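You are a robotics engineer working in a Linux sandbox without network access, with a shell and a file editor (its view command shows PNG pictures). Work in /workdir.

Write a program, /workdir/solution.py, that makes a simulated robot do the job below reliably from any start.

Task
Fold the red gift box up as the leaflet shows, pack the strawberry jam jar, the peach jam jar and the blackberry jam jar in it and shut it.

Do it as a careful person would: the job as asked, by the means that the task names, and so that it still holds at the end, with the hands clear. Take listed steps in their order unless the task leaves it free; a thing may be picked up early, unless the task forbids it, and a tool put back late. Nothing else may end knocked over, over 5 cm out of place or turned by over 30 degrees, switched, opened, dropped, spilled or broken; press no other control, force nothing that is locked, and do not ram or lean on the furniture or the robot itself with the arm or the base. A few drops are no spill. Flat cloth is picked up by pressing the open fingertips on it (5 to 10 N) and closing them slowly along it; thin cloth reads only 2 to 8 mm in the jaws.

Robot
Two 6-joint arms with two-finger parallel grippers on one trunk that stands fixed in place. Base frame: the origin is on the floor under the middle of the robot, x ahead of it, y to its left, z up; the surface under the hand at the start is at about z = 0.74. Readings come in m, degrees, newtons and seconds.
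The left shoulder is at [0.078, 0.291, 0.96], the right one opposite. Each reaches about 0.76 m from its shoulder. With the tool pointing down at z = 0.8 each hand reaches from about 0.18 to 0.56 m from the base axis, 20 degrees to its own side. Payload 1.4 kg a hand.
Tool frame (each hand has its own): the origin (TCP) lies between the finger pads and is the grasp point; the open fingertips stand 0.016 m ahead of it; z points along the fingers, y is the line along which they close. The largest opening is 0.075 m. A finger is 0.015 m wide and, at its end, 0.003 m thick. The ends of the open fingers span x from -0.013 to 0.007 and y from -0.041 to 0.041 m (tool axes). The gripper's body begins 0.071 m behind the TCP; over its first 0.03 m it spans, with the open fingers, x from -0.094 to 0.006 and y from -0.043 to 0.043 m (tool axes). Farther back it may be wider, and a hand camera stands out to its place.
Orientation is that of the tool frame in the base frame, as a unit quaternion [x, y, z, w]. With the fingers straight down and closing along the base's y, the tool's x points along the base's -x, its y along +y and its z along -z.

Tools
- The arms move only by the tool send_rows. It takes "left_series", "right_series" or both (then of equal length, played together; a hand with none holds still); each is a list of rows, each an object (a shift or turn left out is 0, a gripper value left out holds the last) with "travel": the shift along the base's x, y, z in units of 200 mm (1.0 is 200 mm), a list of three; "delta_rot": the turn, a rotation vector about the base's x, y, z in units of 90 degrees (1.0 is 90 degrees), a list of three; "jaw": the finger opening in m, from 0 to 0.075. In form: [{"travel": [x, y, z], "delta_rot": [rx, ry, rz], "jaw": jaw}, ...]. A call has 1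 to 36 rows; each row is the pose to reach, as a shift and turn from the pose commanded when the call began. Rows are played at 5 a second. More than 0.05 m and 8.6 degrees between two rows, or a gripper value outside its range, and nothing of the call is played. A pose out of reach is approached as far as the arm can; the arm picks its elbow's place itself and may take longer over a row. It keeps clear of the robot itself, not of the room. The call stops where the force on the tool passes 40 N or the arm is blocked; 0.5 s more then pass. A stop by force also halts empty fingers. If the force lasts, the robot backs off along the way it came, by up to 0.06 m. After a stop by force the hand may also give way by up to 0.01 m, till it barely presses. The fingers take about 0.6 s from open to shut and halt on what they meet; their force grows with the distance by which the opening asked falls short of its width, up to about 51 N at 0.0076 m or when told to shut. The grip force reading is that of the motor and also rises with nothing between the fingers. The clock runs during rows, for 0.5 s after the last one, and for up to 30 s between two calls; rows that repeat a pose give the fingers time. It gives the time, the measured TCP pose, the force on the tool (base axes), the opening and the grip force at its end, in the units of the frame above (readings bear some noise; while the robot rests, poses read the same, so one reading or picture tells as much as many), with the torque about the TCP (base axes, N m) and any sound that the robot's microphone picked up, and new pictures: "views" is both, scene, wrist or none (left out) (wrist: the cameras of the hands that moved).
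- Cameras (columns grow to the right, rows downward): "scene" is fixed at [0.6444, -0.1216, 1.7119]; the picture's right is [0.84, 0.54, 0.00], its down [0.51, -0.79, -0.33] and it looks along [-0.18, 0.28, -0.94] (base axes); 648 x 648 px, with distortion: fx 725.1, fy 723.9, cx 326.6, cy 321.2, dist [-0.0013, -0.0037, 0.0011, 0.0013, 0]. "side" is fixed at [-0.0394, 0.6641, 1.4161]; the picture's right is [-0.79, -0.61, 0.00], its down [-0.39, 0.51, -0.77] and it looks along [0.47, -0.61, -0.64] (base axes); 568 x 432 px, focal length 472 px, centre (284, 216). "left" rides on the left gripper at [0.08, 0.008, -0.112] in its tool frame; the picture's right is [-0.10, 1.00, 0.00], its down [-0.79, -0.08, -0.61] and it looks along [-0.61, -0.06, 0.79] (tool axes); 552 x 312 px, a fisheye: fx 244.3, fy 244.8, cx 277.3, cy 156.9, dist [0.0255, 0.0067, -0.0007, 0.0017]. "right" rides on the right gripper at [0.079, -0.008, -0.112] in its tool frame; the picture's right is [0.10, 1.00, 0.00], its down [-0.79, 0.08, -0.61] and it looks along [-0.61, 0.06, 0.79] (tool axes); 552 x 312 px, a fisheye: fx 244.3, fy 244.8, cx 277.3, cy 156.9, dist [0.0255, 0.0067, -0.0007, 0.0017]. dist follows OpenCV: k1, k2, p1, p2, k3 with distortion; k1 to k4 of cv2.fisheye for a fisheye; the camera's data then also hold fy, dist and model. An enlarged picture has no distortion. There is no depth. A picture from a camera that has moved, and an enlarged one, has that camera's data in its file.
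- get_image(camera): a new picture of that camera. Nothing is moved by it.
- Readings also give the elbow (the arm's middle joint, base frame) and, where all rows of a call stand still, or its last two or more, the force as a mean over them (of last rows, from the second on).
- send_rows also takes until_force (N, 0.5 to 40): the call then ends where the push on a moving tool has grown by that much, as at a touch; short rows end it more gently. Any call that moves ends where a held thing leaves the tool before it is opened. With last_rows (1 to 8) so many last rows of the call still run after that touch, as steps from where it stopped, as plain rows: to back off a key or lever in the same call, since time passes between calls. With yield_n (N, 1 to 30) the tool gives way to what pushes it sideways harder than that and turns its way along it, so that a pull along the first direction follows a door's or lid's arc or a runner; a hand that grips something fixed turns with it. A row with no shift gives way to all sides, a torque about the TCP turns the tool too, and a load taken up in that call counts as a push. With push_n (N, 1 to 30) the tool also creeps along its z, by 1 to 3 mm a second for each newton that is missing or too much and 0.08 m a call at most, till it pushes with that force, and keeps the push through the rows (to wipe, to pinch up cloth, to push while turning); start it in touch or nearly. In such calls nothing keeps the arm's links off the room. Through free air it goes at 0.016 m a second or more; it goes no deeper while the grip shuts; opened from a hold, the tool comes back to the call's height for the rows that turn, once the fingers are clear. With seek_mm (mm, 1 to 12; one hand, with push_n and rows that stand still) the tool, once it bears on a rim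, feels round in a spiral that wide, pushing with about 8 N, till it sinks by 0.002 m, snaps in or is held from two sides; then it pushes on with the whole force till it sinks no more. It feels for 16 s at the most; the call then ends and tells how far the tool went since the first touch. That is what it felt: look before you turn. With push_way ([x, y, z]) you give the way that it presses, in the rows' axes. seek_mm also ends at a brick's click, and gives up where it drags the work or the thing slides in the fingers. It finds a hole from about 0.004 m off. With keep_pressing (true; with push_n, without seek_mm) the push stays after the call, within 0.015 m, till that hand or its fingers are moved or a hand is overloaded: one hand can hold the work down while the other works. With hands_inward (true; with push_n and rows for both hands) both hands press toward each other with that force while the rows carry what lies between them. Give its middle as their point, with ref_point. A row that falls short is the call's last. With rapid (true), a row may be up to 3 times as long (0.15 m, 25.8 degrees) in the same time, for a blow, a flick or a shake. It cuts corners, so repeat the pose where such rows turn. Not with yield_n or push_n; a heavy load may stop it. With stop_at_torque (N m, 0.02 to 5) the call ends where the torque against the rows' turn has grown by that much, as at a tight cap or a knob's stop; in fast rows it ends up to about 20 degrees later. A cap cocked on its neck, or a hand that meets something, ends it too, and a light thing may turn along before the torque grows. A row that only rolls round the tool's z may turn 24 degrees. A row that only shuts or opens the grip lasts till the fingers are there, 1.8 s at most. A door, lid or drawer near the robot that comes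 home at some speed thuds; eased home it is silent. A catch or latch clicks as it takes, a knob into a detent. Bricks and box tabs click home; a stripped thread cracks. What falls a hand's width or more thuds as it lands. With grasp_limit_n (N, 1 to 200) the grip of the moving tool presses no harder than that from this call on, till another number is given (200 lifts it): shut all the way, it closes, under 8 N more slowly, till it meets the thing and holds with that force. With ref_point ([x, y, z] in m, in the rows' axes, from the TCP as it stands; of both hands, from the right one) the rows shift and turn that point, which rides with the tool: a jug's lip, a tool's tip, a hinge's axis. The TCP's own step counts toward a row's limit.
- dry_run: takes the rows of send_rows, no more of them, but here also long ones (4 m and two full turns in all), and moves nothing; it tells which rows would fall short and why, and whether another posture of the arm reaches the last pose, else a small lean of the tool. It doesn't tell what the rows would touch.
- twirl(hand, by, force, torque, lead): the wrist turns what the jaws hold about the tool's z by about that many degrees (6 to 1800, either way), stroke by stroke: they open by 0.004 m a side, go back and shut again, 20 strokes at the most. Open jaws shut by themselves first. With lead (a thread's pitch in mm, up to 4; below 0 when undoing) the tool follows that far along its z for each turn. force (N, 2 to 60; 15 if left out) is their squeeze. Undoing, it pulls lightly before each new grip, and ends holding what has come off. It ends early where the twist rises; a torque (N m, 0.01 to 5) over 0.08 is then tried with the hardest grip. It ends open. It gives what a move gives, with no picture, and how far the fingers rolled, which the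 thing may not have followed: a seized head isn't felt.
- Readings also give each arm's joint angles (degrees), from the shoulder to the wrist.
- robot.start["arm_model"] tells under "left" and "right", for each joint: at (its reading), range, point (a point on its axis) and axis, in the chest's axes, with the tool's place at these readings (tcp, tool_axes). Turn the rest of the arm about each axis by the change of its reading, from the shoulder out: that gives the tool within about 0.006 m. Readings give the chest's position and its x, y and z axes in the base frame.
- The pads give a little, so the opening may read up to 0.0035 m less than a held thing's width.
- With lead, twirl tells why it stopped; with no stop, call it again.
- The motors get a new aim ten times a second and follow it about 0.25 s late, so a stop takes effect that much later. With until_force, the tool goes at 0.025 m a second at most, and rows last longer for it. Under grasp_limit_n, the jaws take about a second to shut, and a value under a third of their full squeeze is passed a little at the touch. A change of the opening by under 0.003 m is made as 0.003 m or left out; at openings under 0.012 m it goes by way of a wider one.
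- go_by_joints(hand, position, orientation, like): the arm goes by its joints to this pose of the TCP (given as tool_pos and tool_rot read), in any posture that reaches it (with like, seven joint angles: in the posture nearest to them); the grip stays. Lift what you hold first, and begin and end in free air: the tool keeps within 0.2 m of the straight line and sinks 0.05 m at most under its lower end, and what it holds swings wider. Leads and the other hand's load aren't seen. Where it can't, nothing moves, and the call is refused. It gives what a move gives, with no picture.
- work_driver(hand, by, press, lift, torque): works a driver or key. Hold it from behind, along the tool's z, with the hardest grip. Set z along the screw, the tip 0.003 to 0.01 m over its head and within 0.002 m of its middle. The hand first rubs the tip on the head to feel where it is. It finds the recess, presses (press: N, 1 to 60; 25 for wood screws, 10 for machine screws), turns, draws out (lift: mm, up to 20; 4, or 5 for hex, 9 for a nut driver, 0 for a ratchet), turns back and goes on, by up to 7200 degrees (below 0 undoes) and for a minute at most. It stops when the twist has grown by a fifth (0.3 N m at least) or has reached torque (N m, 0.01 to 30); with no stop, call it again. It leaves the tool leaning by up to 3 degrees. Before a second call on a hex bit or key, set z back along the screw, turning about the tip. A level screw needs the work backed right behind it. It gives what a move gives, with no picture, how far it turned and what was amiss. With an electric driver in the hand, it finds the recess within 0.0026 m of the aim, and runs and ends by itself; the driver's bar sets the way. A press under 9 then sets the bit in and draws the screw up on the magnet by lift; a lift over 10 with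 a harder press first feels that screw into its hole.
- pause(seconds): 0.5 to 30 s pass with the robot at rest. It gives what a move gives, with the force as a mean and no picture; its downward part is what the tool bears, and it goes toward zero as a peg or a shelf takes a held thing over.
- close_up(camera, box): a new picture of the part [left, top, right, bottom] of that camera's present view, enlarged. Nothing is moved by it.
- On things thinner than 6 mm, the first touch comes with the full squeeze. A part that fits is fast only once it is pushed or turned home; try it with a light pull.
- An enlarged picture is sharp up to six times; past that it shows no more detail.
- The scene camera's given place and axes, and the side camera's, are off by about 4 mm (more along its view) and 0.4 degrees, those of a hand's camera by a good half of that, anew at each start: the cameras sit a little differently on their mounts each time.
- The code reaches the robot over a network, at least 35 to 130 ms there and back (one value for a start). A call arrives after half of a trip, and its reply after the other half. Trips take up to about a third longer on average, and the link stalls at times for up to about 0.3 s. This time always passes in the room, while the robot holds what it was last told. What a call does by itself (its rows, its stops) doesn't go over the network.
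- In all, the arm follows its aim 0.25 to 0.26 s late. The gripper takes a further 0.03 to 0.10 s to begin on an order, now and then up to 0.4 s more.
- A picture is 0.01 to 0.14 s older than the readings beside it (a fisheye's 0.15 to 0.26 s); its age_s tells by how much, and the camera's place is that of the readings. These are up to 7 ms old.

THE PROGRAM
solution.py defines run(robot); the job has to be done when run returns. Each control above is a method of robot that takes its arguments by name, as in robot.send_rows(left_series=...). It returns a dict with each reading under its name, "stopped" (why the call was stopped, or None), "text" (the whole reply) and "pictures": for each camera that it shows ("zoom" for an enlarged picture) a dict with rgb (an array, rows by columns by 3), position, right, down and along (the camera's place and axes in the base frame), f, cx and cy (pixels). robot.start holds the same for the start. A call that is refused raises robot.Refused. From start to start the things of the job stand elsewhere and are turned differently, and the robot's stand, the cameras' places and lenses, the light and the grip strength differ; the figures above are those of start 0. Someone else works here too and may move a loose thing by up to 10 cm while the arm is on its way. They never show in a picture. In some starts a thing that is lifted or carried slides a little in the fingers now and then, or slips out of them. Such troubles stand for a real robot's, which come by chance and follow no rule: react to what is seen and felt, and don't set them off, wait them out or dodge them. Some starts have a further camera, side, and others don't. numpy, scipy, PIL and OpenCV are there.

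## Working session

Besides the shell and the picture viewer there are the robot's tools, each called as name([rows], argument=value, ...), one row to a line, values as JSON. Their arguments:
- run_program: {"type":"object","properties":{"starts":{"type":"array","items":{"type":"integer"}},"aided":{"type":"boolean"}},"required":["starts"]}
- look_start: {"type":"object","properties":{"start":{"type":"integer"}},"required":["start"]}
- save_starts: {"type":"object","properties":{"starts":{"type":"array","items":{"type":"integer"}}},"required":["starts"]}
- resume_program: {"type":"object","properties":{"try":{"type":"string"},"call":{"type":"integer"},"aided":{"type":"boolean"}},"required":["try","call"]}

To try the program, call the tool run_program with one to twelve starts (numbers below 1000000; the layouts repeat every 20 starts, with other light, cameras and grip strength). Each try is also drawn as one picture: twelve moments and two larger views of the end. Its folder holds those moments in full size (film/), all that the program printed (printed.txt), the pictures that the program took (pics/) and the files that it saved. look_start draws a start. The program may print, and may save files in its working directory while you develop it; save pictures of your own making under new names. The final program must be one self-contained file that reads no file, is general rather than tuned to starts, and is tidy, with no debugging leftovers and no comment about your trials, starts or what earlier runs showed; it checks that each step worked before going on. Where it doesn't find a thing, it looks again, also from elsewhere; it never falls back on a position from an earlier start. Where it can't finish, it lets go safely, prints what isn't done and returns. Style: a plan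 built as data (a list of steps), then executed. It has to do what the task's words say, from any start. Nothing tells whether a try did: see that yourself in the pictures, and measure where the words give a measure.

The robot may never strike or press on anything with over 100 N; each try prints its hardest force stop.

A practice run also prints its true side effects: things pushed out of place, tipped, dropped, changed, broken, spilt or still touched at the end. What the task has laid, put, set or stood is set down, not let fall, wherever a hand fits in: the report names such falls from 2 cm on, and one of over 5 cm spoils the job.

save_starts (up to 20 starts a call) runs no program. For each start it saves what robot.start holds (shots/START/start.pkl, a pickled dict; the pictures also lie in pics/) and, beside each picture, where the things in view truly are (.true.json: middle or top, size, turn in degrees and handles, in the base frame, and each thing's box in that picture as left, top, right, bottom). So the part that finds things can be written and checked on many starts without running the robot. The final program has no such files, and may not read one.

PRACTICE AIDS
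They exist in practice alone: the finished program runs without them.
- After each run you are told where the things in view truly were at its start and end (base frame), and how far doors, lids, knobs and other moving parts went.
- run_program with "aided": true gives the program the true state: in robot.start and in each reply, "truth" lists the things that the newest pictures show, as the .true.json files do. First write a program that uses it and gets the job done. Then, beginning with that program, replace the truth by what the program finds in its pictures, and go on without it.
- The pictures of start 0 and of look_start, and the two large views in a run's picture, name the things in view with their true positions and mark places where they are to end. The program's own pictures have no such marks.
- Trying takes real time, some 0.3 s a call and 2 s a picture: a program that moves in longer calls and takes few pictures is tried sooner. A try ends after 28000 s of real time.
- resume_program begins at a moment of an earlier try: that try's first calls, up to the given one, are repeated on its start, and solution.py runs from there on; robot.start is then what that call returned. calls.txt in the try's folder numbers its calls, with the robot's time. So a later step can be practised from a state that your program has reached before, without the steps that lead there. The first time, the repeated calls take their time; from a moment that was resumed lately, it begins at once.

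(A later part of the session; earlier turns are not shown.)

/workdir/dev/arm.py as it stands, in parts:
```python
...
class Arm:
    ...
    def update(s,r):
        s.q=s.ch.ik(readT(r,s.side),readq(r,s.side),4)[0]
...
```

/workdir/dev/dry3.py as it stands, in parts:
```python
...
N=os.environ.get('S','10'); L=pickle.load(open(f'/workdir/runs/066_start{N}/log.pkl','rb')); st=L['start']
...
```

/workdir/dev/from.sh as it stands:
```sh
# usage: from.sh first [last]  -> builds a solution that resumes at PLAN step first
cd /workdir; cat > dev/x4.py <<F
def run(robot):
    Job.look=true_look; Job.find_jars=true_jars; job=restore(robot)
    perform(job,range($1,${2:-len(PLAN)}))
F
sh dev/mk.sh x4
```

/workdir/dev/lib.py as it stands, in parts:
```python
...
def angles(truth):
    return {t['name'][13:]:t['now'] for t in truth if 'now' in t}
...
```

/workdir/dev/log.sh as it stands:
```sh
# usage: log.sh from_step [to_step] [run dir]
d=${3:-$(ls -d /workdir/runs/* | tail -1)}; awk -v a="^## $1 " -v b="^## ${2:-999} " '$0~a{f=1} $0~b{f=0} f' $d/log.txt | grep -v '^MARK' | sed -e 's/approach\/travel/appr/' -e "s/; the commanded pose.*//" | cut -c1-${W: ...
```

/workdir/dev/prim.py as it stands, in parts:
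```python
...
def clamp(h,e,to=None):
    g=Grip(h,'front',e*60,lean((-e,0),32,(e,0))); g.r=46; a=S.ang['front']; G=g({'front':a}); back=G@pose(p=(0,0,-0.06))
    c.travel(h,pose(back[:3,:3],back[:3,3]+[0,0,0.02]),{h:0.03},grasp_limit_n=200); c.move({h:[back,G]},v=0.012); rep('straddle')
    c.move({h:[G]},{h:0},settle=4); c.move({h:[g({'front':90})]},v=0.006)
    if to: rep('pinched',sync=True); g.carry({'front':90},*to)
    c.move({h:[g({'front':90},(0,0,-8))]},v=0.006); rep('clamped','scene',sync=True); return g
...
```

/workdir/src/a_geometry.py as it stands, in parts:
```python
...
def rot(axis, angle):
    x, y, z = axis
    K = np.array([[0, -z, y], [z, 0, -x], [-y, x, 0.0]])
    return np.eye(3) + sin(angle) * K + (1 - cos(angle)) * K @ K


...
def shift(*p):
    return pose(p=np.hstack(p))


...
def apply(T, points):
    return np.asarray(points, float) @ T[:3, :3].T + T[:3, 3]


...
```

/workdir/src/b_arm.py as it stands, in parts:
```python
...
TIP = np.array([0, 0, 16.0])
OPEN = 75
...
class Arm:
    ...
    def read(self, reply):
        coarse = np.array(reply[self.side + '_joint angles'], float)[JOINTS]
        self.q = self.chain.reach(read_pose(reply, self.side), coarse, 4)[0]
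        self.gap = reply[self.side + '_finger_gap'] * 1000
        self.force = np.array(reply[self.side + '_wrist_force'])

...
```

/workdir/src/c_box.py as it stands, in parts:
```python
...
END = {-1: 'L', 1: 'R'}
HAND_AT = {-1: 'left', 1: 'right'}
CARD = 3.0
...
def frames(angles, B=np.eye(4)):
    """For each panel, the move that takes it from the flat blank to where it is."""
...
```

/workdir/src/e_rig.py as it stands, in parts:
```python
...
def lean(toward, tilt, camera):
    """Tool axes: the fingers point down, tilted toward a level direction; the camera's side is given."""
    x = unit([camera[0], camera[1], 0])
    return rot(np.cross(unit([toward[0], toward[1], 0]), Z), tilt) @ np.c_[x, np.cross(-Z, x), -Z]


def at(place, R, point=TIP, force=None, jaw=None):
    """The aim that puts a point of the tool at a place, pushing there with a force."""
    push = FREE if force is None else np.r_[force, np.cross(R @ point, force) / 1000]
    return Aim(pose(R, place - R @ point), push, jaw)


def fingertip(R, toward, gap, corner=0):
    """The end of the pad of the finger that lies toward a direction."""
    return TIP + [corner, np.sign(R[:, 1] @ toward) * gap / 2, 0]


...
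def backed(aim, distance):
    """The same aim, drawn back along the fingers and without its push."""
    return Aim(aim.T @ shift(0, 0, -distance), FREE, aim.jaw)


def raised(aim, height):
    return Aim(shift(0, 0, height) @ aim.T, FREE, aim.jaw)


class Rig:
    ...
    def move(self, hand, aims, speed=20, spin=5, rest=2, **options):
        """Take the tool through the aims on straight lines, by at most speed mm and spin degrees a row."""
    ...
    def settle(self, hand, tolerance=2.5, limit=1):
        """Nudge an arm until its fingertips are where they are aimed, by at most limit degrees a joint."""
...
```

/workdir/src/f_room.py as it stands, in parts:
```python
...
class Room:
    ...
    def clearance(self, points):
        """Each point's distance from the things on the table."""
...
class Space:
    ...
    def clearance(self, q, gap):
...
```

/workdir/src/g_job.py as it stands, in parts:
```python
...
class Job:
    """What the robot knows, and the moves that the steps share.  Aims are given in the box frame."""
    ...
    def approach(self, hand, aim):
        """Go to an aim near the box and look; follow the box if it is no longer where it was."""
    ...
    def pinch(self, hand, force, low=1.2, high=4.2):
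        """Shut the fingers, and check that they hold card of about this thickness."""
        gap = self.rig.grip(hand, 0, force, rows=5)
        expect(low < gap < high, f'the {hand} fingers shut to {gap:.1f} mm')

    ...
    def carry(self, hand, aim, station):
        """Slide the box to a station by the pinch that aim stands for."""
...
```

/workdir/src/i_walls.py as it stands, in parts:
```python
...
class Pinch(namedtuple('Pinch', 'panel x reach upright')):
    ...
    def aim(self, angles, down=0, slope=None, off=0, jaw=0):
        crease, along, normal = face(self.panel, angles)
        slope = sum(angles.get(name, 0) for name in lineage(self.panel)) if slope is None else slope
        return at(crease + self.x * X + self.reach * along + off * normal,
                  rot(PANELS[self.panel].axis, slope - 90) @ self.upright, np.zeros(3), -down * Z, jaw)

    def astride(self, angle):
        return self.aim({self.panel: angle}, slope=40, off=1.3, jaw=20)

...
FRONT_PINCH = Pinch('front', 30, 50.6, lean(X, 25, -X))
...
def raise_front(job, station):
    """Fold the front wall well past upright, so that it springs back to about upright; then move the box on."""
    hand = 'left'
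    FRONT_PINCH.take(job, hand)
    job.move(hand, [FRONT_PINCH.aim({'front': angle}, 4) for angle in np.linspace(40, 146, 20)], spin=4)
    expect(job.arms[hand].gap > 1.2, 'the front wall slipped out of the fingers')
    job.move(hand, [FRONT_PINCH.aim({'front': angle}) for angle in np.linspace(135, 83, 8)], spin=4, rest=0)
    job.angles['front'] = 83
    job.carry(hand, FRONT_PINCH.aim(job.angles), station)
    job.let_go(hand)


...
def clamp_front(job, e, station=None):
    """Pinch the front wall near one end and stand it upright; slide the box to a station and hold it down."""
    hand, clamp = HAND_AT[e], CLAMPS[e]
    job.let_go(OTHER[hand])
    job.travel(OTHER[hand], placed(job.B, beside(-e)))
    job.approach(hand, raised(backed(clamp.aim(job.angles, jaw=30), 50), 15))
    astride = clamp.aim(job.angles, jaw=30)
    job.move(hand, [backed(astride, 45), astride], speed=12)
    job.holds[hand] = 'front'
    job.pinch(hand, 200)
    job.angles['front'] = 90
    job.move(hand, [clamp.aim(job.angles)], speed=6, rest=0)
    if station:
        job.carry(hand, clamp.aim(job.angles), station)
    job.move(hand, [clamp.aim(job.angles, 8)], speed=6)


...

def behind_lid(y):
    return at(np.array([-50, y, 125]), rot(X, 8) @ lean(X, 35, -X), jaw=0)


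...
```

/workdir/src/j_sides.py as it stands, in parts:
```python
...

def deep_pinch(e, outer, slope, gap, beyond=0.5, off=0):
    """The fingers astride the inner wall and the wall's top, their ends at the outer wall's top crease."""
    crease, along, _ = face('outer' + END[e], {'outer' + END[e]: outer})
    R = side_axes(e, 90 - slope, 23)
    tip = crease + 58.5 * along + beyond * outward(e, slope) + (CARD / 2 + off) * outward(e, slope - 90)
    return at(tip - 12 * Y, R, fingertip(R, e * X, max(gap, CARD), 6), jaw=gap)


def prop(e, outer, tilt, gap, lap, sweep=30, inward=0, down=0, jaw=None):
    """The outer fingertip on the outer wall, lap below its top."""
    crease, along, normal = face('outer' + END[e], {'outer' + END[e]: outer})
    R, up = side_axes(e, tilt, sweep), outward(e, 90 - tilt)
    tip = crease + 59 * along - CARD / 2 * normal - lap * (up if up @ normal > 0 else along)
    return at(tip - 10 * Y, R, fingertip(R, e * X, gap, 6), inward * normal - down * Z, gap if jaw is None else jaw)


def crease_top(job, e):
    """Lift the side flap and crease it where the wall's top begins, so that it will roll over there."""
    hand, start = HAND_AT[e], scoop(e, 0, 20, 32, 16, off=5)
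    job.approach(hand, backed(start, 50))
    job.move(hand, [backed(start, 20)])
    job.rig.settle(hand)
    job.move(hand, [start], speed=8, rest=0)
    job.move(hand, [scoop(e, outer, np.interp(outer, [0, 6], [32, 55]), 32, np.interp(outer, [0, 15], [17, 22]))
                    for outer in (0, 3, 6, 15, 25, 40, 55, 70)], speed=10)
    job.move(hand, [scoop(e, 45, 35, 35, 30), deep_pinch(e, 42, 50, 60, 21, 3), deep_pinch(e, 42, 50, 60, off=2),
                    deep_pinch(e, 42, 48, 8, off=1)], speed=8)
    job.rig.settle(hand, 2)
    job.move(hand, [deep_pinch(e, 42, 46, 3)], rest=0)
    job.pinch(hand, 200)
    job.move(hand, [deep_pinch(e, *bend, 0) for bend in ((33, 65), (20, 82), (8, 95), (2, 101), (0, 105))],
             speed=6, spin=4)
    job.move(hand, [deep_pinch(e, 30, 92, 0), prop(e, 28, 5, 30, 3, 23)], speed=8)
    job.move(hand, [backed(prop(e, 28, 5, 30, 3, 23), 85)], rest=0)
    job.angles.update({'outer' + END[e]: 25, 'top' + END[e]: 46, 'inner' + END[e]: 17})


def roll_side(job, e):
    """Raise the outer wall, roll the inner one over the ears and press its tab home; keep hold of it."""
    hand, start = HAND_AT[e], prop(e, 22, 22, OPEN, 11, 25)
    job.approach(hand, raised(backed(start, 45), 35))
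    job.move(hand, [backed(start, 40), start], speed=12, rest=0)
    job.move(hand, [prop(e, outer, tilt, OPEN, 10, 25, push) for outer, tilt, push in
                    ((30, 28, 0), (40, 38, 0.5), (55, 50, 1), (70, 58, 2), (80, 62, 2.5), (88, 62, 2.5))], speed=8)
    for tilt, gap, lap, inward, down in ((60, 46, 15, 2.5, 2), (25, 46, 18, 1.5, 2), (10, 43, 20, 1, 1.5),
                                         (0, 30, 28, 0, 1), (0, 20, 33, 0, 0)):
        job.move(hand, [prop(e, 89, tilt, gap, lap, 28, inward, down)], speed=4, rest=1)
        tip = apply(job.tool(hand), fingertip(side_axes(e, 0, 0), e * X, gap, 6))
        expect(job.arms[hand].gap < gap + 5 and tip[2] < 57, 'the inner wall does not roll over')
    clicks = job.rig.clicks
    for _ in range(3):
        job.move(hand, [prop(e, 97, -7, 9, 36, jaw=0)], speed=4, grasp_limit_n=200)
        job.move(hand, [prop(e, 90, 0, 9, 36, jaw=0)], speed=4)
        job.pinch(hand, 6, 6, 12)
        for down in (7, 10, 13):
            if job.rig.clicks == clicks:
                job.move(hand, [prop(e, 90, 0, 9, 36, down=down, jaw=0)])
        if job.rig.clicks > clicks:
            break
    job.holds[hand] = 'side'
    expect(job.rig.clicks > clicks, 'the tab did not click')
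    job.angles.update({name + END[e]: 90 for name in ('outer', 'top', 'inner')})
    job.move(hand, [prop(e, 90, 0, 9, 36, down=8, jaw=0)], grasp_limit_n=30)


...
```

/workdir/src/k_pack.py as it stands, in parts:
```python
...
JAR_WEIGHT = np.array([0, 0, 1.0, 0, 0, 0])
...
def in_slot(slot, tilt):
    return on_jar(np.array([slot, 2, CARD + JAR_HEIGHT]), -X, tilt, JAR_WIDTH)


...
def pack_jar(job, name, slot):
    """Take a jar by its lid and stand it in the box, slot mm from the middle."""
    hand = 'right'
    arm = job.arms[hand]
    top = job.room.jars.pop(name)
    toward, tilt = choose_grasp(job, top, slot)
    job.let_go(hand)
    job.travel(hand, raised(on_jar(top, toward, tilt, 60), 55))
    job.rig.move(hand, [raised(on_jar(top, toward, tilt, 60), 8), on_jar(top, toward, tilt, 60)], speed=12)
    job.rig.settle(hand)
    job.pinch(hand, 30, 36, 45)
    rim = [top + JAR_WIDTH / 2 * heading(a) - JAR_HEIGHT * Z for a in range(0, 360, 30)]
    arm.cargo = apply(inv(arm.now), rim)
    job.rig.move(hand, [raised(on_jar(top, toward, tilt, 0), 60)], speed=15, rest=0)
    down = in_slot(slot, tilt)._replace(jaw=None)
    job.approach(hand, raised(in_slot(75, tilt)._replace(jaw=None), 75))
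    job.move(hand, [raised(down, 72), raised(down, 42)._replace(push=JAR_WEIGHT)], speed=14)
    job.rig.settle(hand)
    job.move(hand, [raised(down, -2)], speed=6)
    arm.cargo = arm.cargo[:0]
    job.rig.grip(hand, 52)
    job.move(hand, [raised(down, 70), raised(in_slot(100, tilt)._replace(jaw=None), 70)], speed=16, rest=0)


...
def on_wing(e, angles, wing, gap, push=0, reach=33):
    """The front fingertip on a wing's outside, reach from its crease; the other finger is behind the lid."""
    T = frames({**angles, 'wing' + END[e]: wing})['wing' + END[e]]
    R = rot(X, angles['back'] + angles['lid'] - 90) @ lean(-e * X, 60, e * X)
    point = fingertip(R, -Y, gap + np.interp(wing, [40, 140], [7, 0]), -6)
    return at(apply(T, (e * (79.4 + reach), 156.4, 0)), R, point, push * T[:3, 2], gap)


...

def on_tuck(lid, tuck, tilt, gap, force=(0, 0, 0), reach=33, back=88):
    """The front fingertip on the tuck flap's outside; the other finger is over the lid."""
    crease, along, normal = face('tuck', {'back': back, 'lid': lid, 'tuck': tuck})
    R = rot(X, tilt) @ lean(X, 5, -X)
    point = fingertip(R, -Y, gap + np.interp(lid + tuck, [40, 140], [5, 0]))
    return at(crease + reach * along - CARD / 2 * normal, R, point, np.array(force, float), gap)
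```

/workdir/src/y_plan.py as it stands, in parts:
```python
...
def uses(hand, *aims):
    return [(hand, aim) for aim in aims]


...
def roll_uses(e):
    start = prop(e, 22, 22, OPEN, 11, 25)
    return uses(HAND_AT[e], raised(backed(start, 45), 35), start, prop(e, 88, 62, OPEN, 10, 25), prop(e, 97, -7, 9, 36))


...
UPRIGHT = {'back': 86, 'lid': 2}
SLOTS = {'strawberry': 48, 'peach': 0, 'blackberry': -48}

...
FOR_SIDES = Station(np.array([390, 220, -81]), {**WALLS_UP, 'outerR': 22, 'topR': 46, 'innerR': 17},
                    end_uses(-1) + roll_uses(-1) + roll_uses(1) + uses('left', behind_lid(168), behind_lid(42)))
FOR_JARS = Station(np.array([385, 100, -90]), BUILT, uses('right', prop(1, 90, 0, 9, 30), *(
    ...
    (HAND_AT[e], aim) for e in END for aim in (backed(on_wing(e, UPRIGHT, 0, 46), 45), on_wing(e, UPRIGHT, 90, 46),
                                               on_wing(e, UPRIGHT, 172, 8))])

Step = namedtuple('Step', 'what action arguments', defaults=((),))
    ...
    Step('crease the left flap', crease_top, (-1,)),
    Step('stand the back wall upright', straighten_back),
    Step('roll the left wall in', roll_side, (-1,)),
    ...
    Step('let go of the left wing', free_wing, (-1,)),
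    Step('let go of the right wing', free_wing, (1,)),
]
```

```bash
cd /workdir; sh dev/log.sh 7
```

```text
## 7 fold the back wall up [385. 195. -24.]
197 348s appr r(83,10,78) e(2,6,3) g0.0 box 0,2,0,1,0
200 351s raise_back r(82,7,12) e(2,0,2) g0.0 front=73
201 353s raise_back r(81,9,5) e(1,1,-0) g0.0 front=69
202 357s appr l(-12,253,56) e(-1,1,-1) g20.5
205 359s raise_back/take l(-4,244,30) e(1,0,-2) g20.5
206 361s raise_back/take l(19,224,15) e(-0,0,0) g20.5
207 363s raise_back/take l(20,223,21) e(1,4,-1) g12.5
208 364s take/pinch l(21,219,23) e(1,1,1) g2.3 S31 tuck=39
209 372s raise_back l(20,-4,174) e(1,6,3) g2.3 S31 back=100 lid=6 tuck=10
210 374s raise_back/let_go r(83,9,6) e(2,0,1) g0.0
211 376s raise_back/let_go r(79,-60,90) e(1,-0,-2) g0.0 box -0,-2,2,1,0
212 382s park/travel r(132,-740,226) e(0,-2,2) g0.0 box -0,-2,2,0,0
213 386s raise_back l(20,-111,90) e(2,-0,3) g2.3 S31 back=139 backearR=-5 lid=15 tuck=3 box 0,0,0,2,2
214 390s raise_back l(21,65,180) e(-0,3,2) g2.3 S32 back=78 backearR=-1 backearL=-1 lid=3 tuck=21 box -2,4,1,2,1
215 396s raise_back/carry l(19,61,180) e(2,4,1) g2.3 S31 back=80 box 1,8,0,1,0
216 397s raise_back/let_go l(20,61,180) e(1,-0,0) g2.3 S31 box 1,8,0,1,0
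217 399s raise_back/let_go l(20,62,180) e(1,1,0) g28.4 back=75 box 1,8,0,0,0
218 400s raise_back/let_go l(-16,56,221) e(-0,3,2) g28.4 back=73 box 0,7,1,0,0
## 8 lift the right flap [375. 225. -90.]
220 410s appr l(188,-6,63) e(1,4,2) g71.9 box 0,7,1,0,0
223 412s lift_flap l(189,4,12) e(2,4,1) g71.9
224 413s lift_flap/settle l(185,0,9) e(-2,-0,-2) g71.9
225 414s lift_flap/settle l(184,-1,8) e(-3,-2,-2) g71.9
226 415s lift_flap/settle l(185,-1,9) e(-2,-1,-1) g71.9
227 418s lift_flap l(187,1,6) e(0,1,1) g71.6
228 424s lift_flap l(185,2,5) e(2,1,1) g59.1 S6 box 4,-0,-0,1,0
229 425s lift_flap l(185,2,5) e(2,1,1) g57.4 S11 box 4,-0,-0,1,0
230 426s lift_flap l(185,0,5) e(-0,0,-1) g57.4 S11 innerR=2 box 4,-0,-0,1,0
231 427s lift_flap l(185,1,8) e(0,1,-1) g57.4 S10 innerR=8 box 4,-0,-0,1,0
232 428s lift_flap l(184,2,11) e(0,1,-1) g57.1 S9 innerR=12 box 4,-0,-0,1,0
233 430s lift_flap l(183,1,15) e(0,1,-1) g56.8 S8 innerR=19 topR=1 box 4,-0,-0,1,0
234 432s lift_flap l(181,0,20) e(0,1,-1) g55.4 S8 innerR=28 box 4,1,-0,1,0
235 434s lift_flap l(177,0,25) e(-0,1,-1) g54.5 S11 outerR=-0 innerR=39 topR=2 box 4,1,-0,1,0
236 435s lift_flap l(170,-1,28) e(-1,0,-2) g54.1 S9 innerR=56 topR=1 box 4,1,-0,1,0
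237 438s lift_flap l(172,0,34) e(0,1,1) g40.9 S0 innerR=26 box 3,1,-0,0,0
238 439s lift_flap l(172,1,36) e(1,1,3) g74.9 box 3,1,-0,1,0
239 441s lift_flap l(200,1,103) e(5,2,1) g74.9 box 3,1,-0,1,0
## 9 lift the left flap [382. 225. -89.]
241 447s appr l(-190,-1,61) e(-1,-1,0) g71.9 box 3,1,-0,1,0
244 450s lift_flap l(-190,3,12) e(-3,3,2) g71.9
245 451s lift_flap/settle l(-188,1,12) e(-0,0,1) g71.9
246 454s lift_flap l(-188,1,5) e(-1,1,0) g71.6
247 460s lift_flap l(-185,1,5) e(-1,0,-0) g63.0 S8 back=72 box -3,0,-0,1,0
248 461s lift_flap l(-185,1,5) e(-1,0,-0) g63.0 S8 box -3,0,-0,1,0
249 463s lift_flap l(-185,1,6) e(0,0,-1) g60.7 S9 innerL=3 box -3,0,-0,1,0
250 464s lift_flap l(-185,1,8) e(-0,1,-1) g60.7 S9 innerL=7 box -3,0,-0,1,0
251 465s lift_flap l(-183,1,11) e(0,1,-2) g60.7 S9 innerL=10 topL=4 box -3,0,-0,1,0
252 467s lift_flap l(-184,1,16) e(-2,0,-1) g55.4 S8 innerL=18 box -3,0,-0,1,0
253 468s lift_flap l(-183,1,21) e(-2,0,-1) g53.8 S9 innerL=27 box -2,0,-0,1,0
254 470s lift_flap l(-178,0,25) e(-1,0,-2) g53.8 S9 innerL=39 box -2,0,-0,1,0
255 471s lift_flap l(-171,0,30) e(-1,-0,-3) g53.8 S9 innerL=55 topL=2 box -2,0,-0,1,0
   !! {'stopped': 'stopped in row 6 (left hand): the held thing left the tool
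257 475s lift_flap l(-172,-2,34) e(0,-2,-1) g16.8 S0 innerL=25 topL=0
257 475s lift_flap l(-172,-2,34) e(0,-2,-1) g16.8 S0
258 477s lift_flap l(-173,-3,37) e(-1,-3,1) g74.9
259 479s lift_flap l(-200,3,102) e(-2,3,1) g74.9
## 10 hold the box on the left [383. 222. -89.]
261 486s clamp_front/travel r(212,15,154) e(-5,4,3) g0.0
262 491s appr l(-76,-76,85) e(2,-3,-1) g30.4
265 493s clamp_front l(-52,-55,34) e(-1,3,2) g30.4
266 495s clamp_front/pinch l(-52,-59,33) e(-0,3,1) g2.6 S50 box 0,3,-0,1,0
267 497s clamp_front l(-51,-49,35) e(-0,11,1) g2.6 S50 r(3,0,-0) front=87 back=70 lid=2 box 0,13,-1,1,0
268 499s clamp_front l(-52,-47,36) e(0,7,2) g2.6 S50 front=88 box 1,8,-0,0,0
## 11 fold the right back ear in [383. 222. -89.]
270 502s appr r(147,100,64) e(0,3,-0) g0.0 box 1,8,-0,0,0
273 505s fold_ear r(112,99,33) e(-2,5,4) g0.0
274 511s fold_ear r(59,61,33) e(2,5,6) g0.0 back=47 backearR=163
275 514s fold_ear r(129,5,95) e(-1,5,5) g0.0 backearR=85
## 12 fold the right front ear in [391. 221. -89.]
277 518s appr r(149,-81,63) e(1,1,-2) g0.0 back=55
280 520s fold_ear r(112,-64,36) e(-1,5,5) g0.0
281 525s fold_ear r(56,-40,34) e(-0,10,5) g0.0 frontearR=172 box -1,2,1,1,0
282 527s fold_ear r(135,-3,91) e(4,2,1) g0.0 frontearR=91 box -1,2,1,0,0
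## 13 crease the right flap [391. 221. -89.]
284 532s appr r(205,-29,62) e(-1,3,1) g60.4 box -1,2,1,0,0
287 534s crease_top r(191,-12,39) e(-1,5,3) g60.4
288 535s crease_top/settle r(189,-12,39) e(-2,5,3) g60.4
289 536s crease_top/settle r(191,-15,37) e(0,2,1) g60.4
290 537s crease_top r(183,-11,20) e(2,1,1) g60.4
291 542s crease_top r(72,-11,111) e(5,1,2) g60.4 outerR=63 innerR=50 topR=11
292 547s crease_top r(136,-6,42) e(1,0,-2) g7.3 outerR=40 innerR=17 topR=-2
293 548s crease_top/settle r(137,-9,42) e(2,-2,-2) g7.3 outerR=39
294 549s crease_top/settle r(137,-9,41) e(2,-2,-3) g7.3
295 551s crease_top/settle r(137,-9,41) e(2,-2,-3) g7.3
296 552s crease_top r(137,-8,41) e(1,-2,-2) g2.3 outerR=40 innerR=4 topR=2
297 554s crease_top/pinch r(137,-8,41) e(0,-2,-1) g2.3 S50
298 558s crease_top r(145,-8,16) e(-3,-1,12) g2.3 S50 outerR=12 topR=87
299 561s crease_top r(130,-8,30) e(1,-2,1) g30.4 outerR=27 innerR=16 topR=44
300 562s crease_top r(133,-38,112) e(-2,1,6) g30.4 outerR=28
## 14 hold the box on the right [393. 222. -88.]
302 565s clamp_front/let_go l(-52,-47,35) e(-0,1,-1) g2.6 S50
303 566s clamp_front/let_go l(-52,-46,36) e(-0,2,0) g27.7 front=76
304 568s clamp_front/let_go l(-79,-48,80) e(-0,3,-2) g27.7 box -2,2,-1,0,0
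305 570s clamp_front/travel l(-212,5,149) e(1,-0,-1) g27.7 box -2,2,-1,0,0
306 575s appr r(80,-48,93) e(-1,2,2) g30.4 back=57 box -2,2,-1,0,0
309 578s clamp_front r(51,-51,34) e(-1,3,1) g30.4
310 580s clamp_front/pinch r(50,-54,35) e(-1,3,2) g2.6 S49 box 0,3,-0,1,1
311 581s clamp_front r(50,-48,41) e(-3,11,7) g2.6 S50 front=84 box -2,12,-0,4,4
312 585s clamp_front/carry r(50,-46,39) e(-1,6,4) g2.6 S50 front=88 back=59 box 1,6,0,3,3
313 587s clamp_front r(49,-48,35) e(-1,4,1) g2.6 S50 front=90 box 2,6,0,1,0
## 15 fold the left back ear in [380. 220. -81.]
315 594s appr l(-150,104,58) e(1,-1,-2) g0.0 box 2,6,0,1,0
318 596s fold_ear l(-114,99,25) e(-0,1,-2) g0.0
319 603s fold_ear l(-56,60,30) e(1,2,2) g0.0 back=48 backearL=168
320 605s fold_ear l(-132,5,89) e(-2,4,-1) g0.0 backearL=87
## 16 fold the left front ear in [386. 219. -81.]
322 613s appr l(-148,-78,66) e(-0,1,-0) g0.0 back=55
325 615s fold_ear l(-114,-66,31) e(-1,2,0) g0.0
326 620s fold_ear l(-59,-38,28) e(-3,10,-1) g0.0 frontearL=172
327 622s fold_ear l(-132,1,88) e(-1,4,-2) g0.0 frontearL=94
## 17 crease the left flap [385. 219. -81.]
329 628s appr l(-206,-30,59) e(1,-0,-1) g59.4
332 630s crease_top l(-193,-18,37) e(-1,-1,1) g59.4
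333 631s crease_top l(-181,-12,22) e(-0,-0,3) g59.4
334 636s crease_top l(-70,-10,109) e(-3,2,0) g59.7 outerL=67 innerL=48 topL=10
335 641s crease_top l(-136,-8,41) e(-1,-0,-2) g7.9 outerL=41 innerL=17 topL=-2
336 642s crease_top/settle l(-136,-8,42) e(-0,-0,-2) g8.3
337 643s crease_top l(-135,-8,42) e(1,-0,-0) g4.0 outerL=44 innerL=8 topL=-3
338 645s crease_top/pinch l(-135,-8,42) e(1,-0,-0) g2.3 S50 innerL=1 topL=1
339 650s crease_top l(-148,-8,8) e(0,-0,3) g2.3 S50 outerL=3 innerL=8 topL=93
340 652s crease_top l(-134,-3,29) e(-5,2,1) g30.4 outerL=21 innerL=17 topL=49
341 654s crease_top l(-132,-35,107) e(4,4,0) g30.0 outerL=23 topL=48
## 18 stand the back wall upright [386. 218. -82.]
343 662s appr l(-58,171,122) e(-6,3,-3) g0.0 back=54
346 666s straighten_back l(-54,47,127) e(-4,5,2) g0.0 front=92 back=92 lid=4 box -0,-0,-0,2,1
347 667s straighten_back l(-53,127,124) e(-3,2,-1) g0.0 front=90 back=73 lid=3
## 19 roll the left wall in [387. 217. -82.]
349 674s appr l(-124,-24,101) e(0,-0,-0) g74.9
352 676s roll_side l(-109,-9,26) e(-1,-4,-2) g74.9 outerL=20
353 680s roll_side l(-83,-5,82) e(-3,-1,-2) g74.9 outerL=83
354 682s roll_side l(-83,-8,64) e(1,-3,-3) g45.5 outerL=90 backearL=90
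355 684s roll_side l(-73,-8,52) e(1,-3,-2) g45.5 innerL=25 topL=70
356 686s roll_side l(-71,-8,46) e(1,-3,-1) g42.6 innerL=32 topL=81
357 687s roll_side l(-78,-5,38) e(1,-1,2) g28.7 innerL=55 topL=88
358 688s roll_side l(-83,-4,34) e(0,1,4) g18.5 innerL=75
359 690s roll_side l(-84,-4,34) e(1,2,7) g16.5 S50 r(0,-3,2) frontearL=97 backearL=91 innerL=86 topL=80
360 691s roll_side l(-88,-4,34) e(1,4,6) g8.3 S49 frontearL=90 backearL=90 innerL=115 topL=65
361 693s roll_side/pinch l(-88,-4,34) e(1,4,6) g8.9 S8 innerL=113 topL=67
362 695s roll_side l(-88,-3,34) e(1,4,6) g9.2 S9 innerL=110 topL=71
   !! {'heard': 'click'}
363 696s roll_side l(-89,-3,30) e(0,4,3) g9.6 S5 innerL=99 topL=82
364 698s roll_side l(-89,-4,30) e(0,4,3) g8.9 S28 outerL=90
## 20 roll the right wall in [387. 217. -82.]
366 700s approach/let_go r(51,-45,35) e(2,2,0) g2.6 S50
367 702s approach/let_go r(51,-46,36) e(1,2,1) g27.7
368 703s approach/let_go r(79,-42,83) e(-1,4,3) g27.7
369 708s appr r(120,-21,103) e(-2,3,2) g74.6 outerR=22 topR=43
372 710s roll_side r(106,-4,31) e(-1,1,3) g74.6 outerR=9 innerR=14 topR=30
373 714s roll_side r(75,-5,92) e(-5,-2,7) g74.6 outerR=12 innerR=18
374 716s roll_side r(81,-9,68) e(-3,-4,1) g45.9 outerR=7 topR=40
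375 718s roll_side r(72,-11,50) e(-1,-5,-4) g46.2 outerR=15 innerR=19 topR=41
376 720s roll_side r(68,-7,45) e(-4,-2,-2) g43.2 frontearR=92
377 721s roll_side r(81,-8,32) e(3,-3,-4) g30.0 frontearR=91
378 722s roll_side r(82,-5,28) e(-1,1,-2) g20.1
379 724s roll_side r(87,0,36) e(3,6,9) g2.3 S49 frontearR=86 box 0,1,0,2,1
380 726s roll_side r(86,2,34) e(-1,6,7) g2.0 frontearR=90
381 727s roll_side/pinch r(86,2,34) e(-2,6,7) g2.6 S8
TROUBLE the right fingers shut to 2.6 mm roll_side/pinch/expect
```

```bash
cd /workdir
python3 - <<'E'
s=open('src/i_walls.py').read()
s=s.replace("""    job.move(hand, [FRONT_PINCH.aim({'front': angle}, 4) for angle in np.linspace(40, 146, 20)], spin=4)
""","""    job.move(hand, [FRONT_PINCH.aim({'front': angle}, np.interp(angle, [130, 148], [4, 12]))
                    for angle in np.linspace(40, 148, 20)], spin=4, rest=3)
""")
s=s.replace("""    job.move(hand, [FRONT_PINCH.aim({'front': angle}) for angle in np.linspace(135, 83, 8)], spin=4, rest=0)
    job.angles['front'] = 83
""","""    job.move(hand, [FRONT_PINCH.aim({'front': angle}, down) for angle, down in
                    zip(np.linspace(135, 78, 8), np.linspace(4, 0, 8))], spin=4, rest=0)
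    job.angles['front'] = 78
""")
s=s.replace("""    job.move(hand, [clamp.aim(job.angles)], speed=6, rest=0)
    if station:
        job.carry(hand, clamp.aim(job.angles), station)
    job.move(hand, [clamp.aim(job.angles, 8)], speed=6)
""","""    if station:
        job.carry(hand, astride._replace(jaw=0), station)
    job.move(hand, [astride._replace(push=clamp.aim(job.angles, 4).push, jaw=0), clamp.aim(job.angles, 8)], speed=4)
""")
old=s[s.index("def behind_lid(y):"):]
s=s.replace(old,'''def astride_ear(e, back, ear=90, down=0, jaw=0):
    """The fingers astride the end of a back ear that has been folded in."""
    name = 'back ear' + END[e]
    spot = apply(frames({'back': back, name: ear})[name], (e * 124, 70, CARD / 2))
    return at(spot, rot(X, back - 90) @ lean(Y, 40, -Y), TIP + 6 * X, -down * Z, jaw)


def hold_ear(job, e):
    """Stand the back wall upright by one of its ears, and hold the box down by it."""
    hand, name = HAND_AT[e], 'back ear' + END[e]
    job.approach(hand, backed(astride_ear(e, job.angles['back'], jaw=28), 55))
    back = job.angles['back']
    job.move(hand, [backed(astride_ear(e, back, job.angles[name], jaw=28), up) for up in (45, 0)], speed=12)
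    job.holds[hand] = 'ear'
    job.pinch(hand, 200)
    job.move(hand, [astride_ear(e, *stage) for stage in zip(np.linspace(back, 90, 5), [90] * 5, (2, 3, 4, 6, 8))],
             speed=5, spin=4)
    job.angles.update({'back': 90, name: 90})


''')
open('src/i_walls.py','w').write(s)

s=open('src/j_sides.py').read()
s=s.replace("""    job.move(hand, [deep_pinch(e, *bend, 0) for bend in ((33, 65), (20, 82), (8, 95), (2, 101), (0, 105))],
             speed=6, spin=4)""","""    job.move(hand, [deep_pinch(e, outer, slope, 0, down=down) for outer, slope, down in
                    ((33, 65, 0.5), (20, 82, 1), (8, 95, 1.5), (2, 101, 1.5), (0, 105, 1.5))], speed=6, spin=4)""")
s=s.replace("def deep_pinch(e, outer, slope, gap, beyond=0.5, off=0):","def deep_pinch(e, outer, slope, gap, beyond=0.5, off=0, down=0):").replace("fingertip(R, e * X, max(gap, CARD), 6), jaw=gap)","fingertip(R, e * X, max(gap, CARD), 6), -down * Z, gap)")
s=s.replace("""    hand, start = HAND_AT[e], prop(e, 22, 22, OPEN, 11, 25)
""","""    hand, start = HAND_AT[e], before_roll(e, job.angles['outer' + END[e]])
""")
s=s.replace('''def crease_top(job, e):''','''def before_roll(e, outer):
    return placed(shift(7 * e, 0, 0), prop(e, np.clip(outer, 16, 22), 22, OPEN, 12, 25))


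def crease_top(job, e):''')
s=s.replace("((30, 28, 0), (40, 38, 0.5)","((22, 24, 0), (30, 28, 0), (40, 38, 0.5)")
open('src/j_sides.py','w').write(s)

s=open('src/k_pack.py').read()
s=s.replace("""    job.move(hand, [raised(down, 72), raised(down, 42)._replace(push=JAR_WEIGHT)], speed=14)
    job.rig.settle(hand, 1.5)
    job.move(hand, [raised(down, -2)], speed=6)
""","@@").replace("""    job.move(hand, [raised(down, 72), raised(down, 42)._replace(push=JAR_WEIGHT)], speed=14)
    job.rig.settle(hand)
    job.move(hand, [raised(down, -2)], speed=6)
""","""    aside = in_slot(slot - 7 * (slot <= 0), tilt)._replace(push=JAR_WEIGHT, jaw=None)
    job.move(hand, [raised(aside, 72), raised(aside, 42)], speed=14)
    job.rig.settle(hand)
    job.move(hand, [raised(aside, 5), raised(down, 3)._replace(push=JAR_WEIGHT), raised(down, -2)], speed=6)
""").replace("def raised(","def raised(")
s=s.replace("job.move(hand, [raised(aside, 72), raised(aside, 42)], speed=14)","job.move(hand, [placed(shift(0, 0, up), aside) for up in (72, 42)], speed=14)").replace("[raised(aside, 5), raised(down, 3)","[placed(shift(0, 0, 5), aside), raised(down, 3)")
s=s[:s.index("def on_tuck(")]+'''def tuck_contacts(lid, tuck, reach=36):
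    """Spots on the outsides of the tuck flap and of the lid, reach from the crease between them."""
    placed = frames({'back': 90, 'lid': lid, 'tuck': tuck})
    return apply(placed['tuck'], (0, 194.6 + reach, 0)), apply(placed['lid'], (0, 194.6 - reach, 0))


def lid_axes(roll):
    return rot(X, roll) @ lean(X, 5, -X)


def on_tuck(lid, tuck, forward=0, down=0):
    """The front fingertip on the tuck flap's outside; the other finger stays clear of the lid."""
    R = lid_axes(-8)
    return at(tuck_contacts(lid, tuck)[0], R, fingertip(R, -Y, 62 + np.interp(lid + tuck, [40, 120], [5, 0])),
              -forward * Y - down * Z, 62)


def round_tuck(lid, tuck, down, slack=-1):
    """Lid and tuck flap between the fingertips, as a wedge."""
    front, back = tuck_contacts(lid, tuck)
    return at((front + back) / 2, lid_axes(lid + tuck / 2 - 90), force=-down * Z, jaw=norm(front - back) + slack)


def on_lid(lid, roll, gap, down, reach=36):
    """The back fingertip on the lid."""
    R = lid_axes(roll)
    return at(tuck_contacts(lid, 0, reach)[1], R, fingertip(R, Y, gap), -down * Z, gap)


def shut_lid(job):
    """Bend the tuck flap under, swing the lid down until the flap is behind the front wall, and press it home."""
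    hand = 'left'

    def behind():
        return placed(shift(0, 16, 0), on_tuck(job.angles['back'] + job.angles['lid'] - 90, job.angles['tuck']))
    job.approach(hand, raised(behind(), 35))
    job.move(hand, [behind()], rest=0)
    job.move(hand, [on_tuck(*stage) for stage in ((8, 35, 0.3, 2), (16, 44, 0, 3.6), (20, 55, -2, 6), (22, 70, -2, 5.5),
                                                 (24, 85, -2, 5))], speed=5)
    job.rig.settle(hand, 3, 3)
    job.move(hand, [round_tuck(28, 100, 5.5, 2), round_tuck(32, 112, 5), round_tuck(36, 120, 5)], speed=4, spin=3)
    job.move(hand, [round_tuck(lid, 120, 4.2) for lid in (45, 55, 64)], speed=4, spin=3)
    job.rig.settle(hand, 3, 3)
    job.move(hand, [on_lid(64, 22, 48, 5), on_lid(66, 8, 58, 6)], speed=4, spin=3)
    job.move(hand, [on_lid(78, 5, 58, 8), on_lid(90, 5, 58, 9)], speed=4)
    job.move(hand, [on_lid(88, 5, 58, 0), raised(on_lid(90, 5, 58, 0), 30), raised(on_lid(90, 5, 0, 0, 12), 30)], rest=0)
    job.move(hand, [on_lid(89, 5, 0, 0, 12), on_lid(91, 5, 0, 9, 12)], speed=6)
    job.move(hand, [on_lid(90, 5, 0, 0, 12), raised(on_lid(90, 5, 0, 0, 12), 60)], speed=10, rest=0)
    job.angles.update(back=90, lid=90, tuck=90)


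'''
open('src/k_pack.py','w').write(s)

s=open('src/y_plan.py').read()
s=s.replace("start = prop(e, 22, 22, OPEN, 11, 25)","start = before_roll(e, 22)")
s=s.replace("uses('left', behind_lid(168), behind_lid(42)))","uses(\n    'right', astride_ear(1, 90), backed(astride_ear(1, 55, jaw=28), 55)))")
s=s.replace("Step('stand the back wall upright', straighten_back),","Step('hold the back wall upright', hold_ear, (1,)),")
s=s.replace("{'strawberry': 48, 'peach': 0, 'blackberry': -48}","{'strawberry': 45.5, 'peach': 0, 'blackberry': -45.5}")
s=s.replace("""    Step('let go of the right wing', free_wing, (1,)),
""","""    Step('let go of the right wing', free_wing, (1,)),
    Step('clear the right hand', Job.park, ('right',)),
    Step('shut the lid', shut_lid),
    Step('clear the left hand', Job.park, ('left',)),
""")
s=s.replace("on_wing(e, UPRIGHT, 172, 8))])","on_wing(e, UPRIGHT, 172, 8))] + uses(\n    'left', raised(placed(shift(0, 16, 0), on_tuck(-5, 22)), 35), round_tuck(28, 100, 0), round_tuck(64, 120, 0)))")
open('src/y_plan.py','w').write(s)
E
sh dev/mk.sh x2; for s in 10 16 17; do S=$s python3 dev/dry3.py ; done
```

```text
TROUBLE 32 shut the lid out of the left arm's reach shut_lid/approach/travel/solve
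20approach/let_go r {'trunk': -2}; 20approach/travel r {'trunk': -4}; 21park/let_go l {'trunk': -2}; 21park/travel l {'trunk': -6}; 23pack_jar/let_go r {'trunk': -14}; 23pack_jar/travel r {'trunk': -8}; 23pack_jar r {'room': 1}; 25pack_jar r {'room': 1}; 25pack_jar/pinch r {'room': 1}; 28approach/travel l {'joint': 0}; 29free_wing l {'joint': 1}; 
3[349.135.-94.] 4[372.218.-5.] 6[385.160.-19.] 8[375.225.-90.] 15[350.160.-91.] 23[325.145.-80.] pushes 0
sim 625 s, cpu 41 s
TROUBLE 28 fold the left wing out of the left arm's reach fold_wing/approach/travel/solve
20approach/travel r {'trunk': 1}; 23pack_jar r {'room': 1}; 23pack_jar/pinch r {'room': 1}; 24pack_jar r {'room': 0}; 24pack_jar/pinch r {'room': 0}; 25pack_jar r {'room': 0}; 25pack_jar/pinch r {'room': 0}; 26approach/travel l {'joint': 1}; 
3[472.194.-76.] 4[461.169.-25.] 6[395.160.-24.] 8[385.225.-90.] 15[360.160.-91.] 23[375.175.-80.] pushes 0
sim 577 s, cpu 33 s
TROUBLE 32 shut the lid out of the left arm's reach shut_lid/approach/travel/solve
20approach/let_go r {'trunk': -2}; 20approach/travel r {'trunk': -4}; 21park/let_go l {'trunk': -2}; 21park/travel l {'trunk': -6}; 23pack_jar/let_go r {'trunk': -14}; 23pack_jar/travel r {'trunk': -6}; 23pack_jar r {'trunk': -12, 'room': 1}; 23pack_jar/pinch r {'trunk': -12}; 24pack_jar r {'room': 1}; 25pack_jar r {'room': 1}; 25pack_jar/pinch r {'room': 1}; 28approach/travel l {'joint': 0}; 29free_wing l {'joint': 1}; 
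3[286.102.-108.] 4[348.221.-6.] 6[375.100.-19.] 8[375.225.-90.] 15[350.160.-91.] 23[325.145.-80.] pushes 0
sim 625 s, cpu 41 s
```

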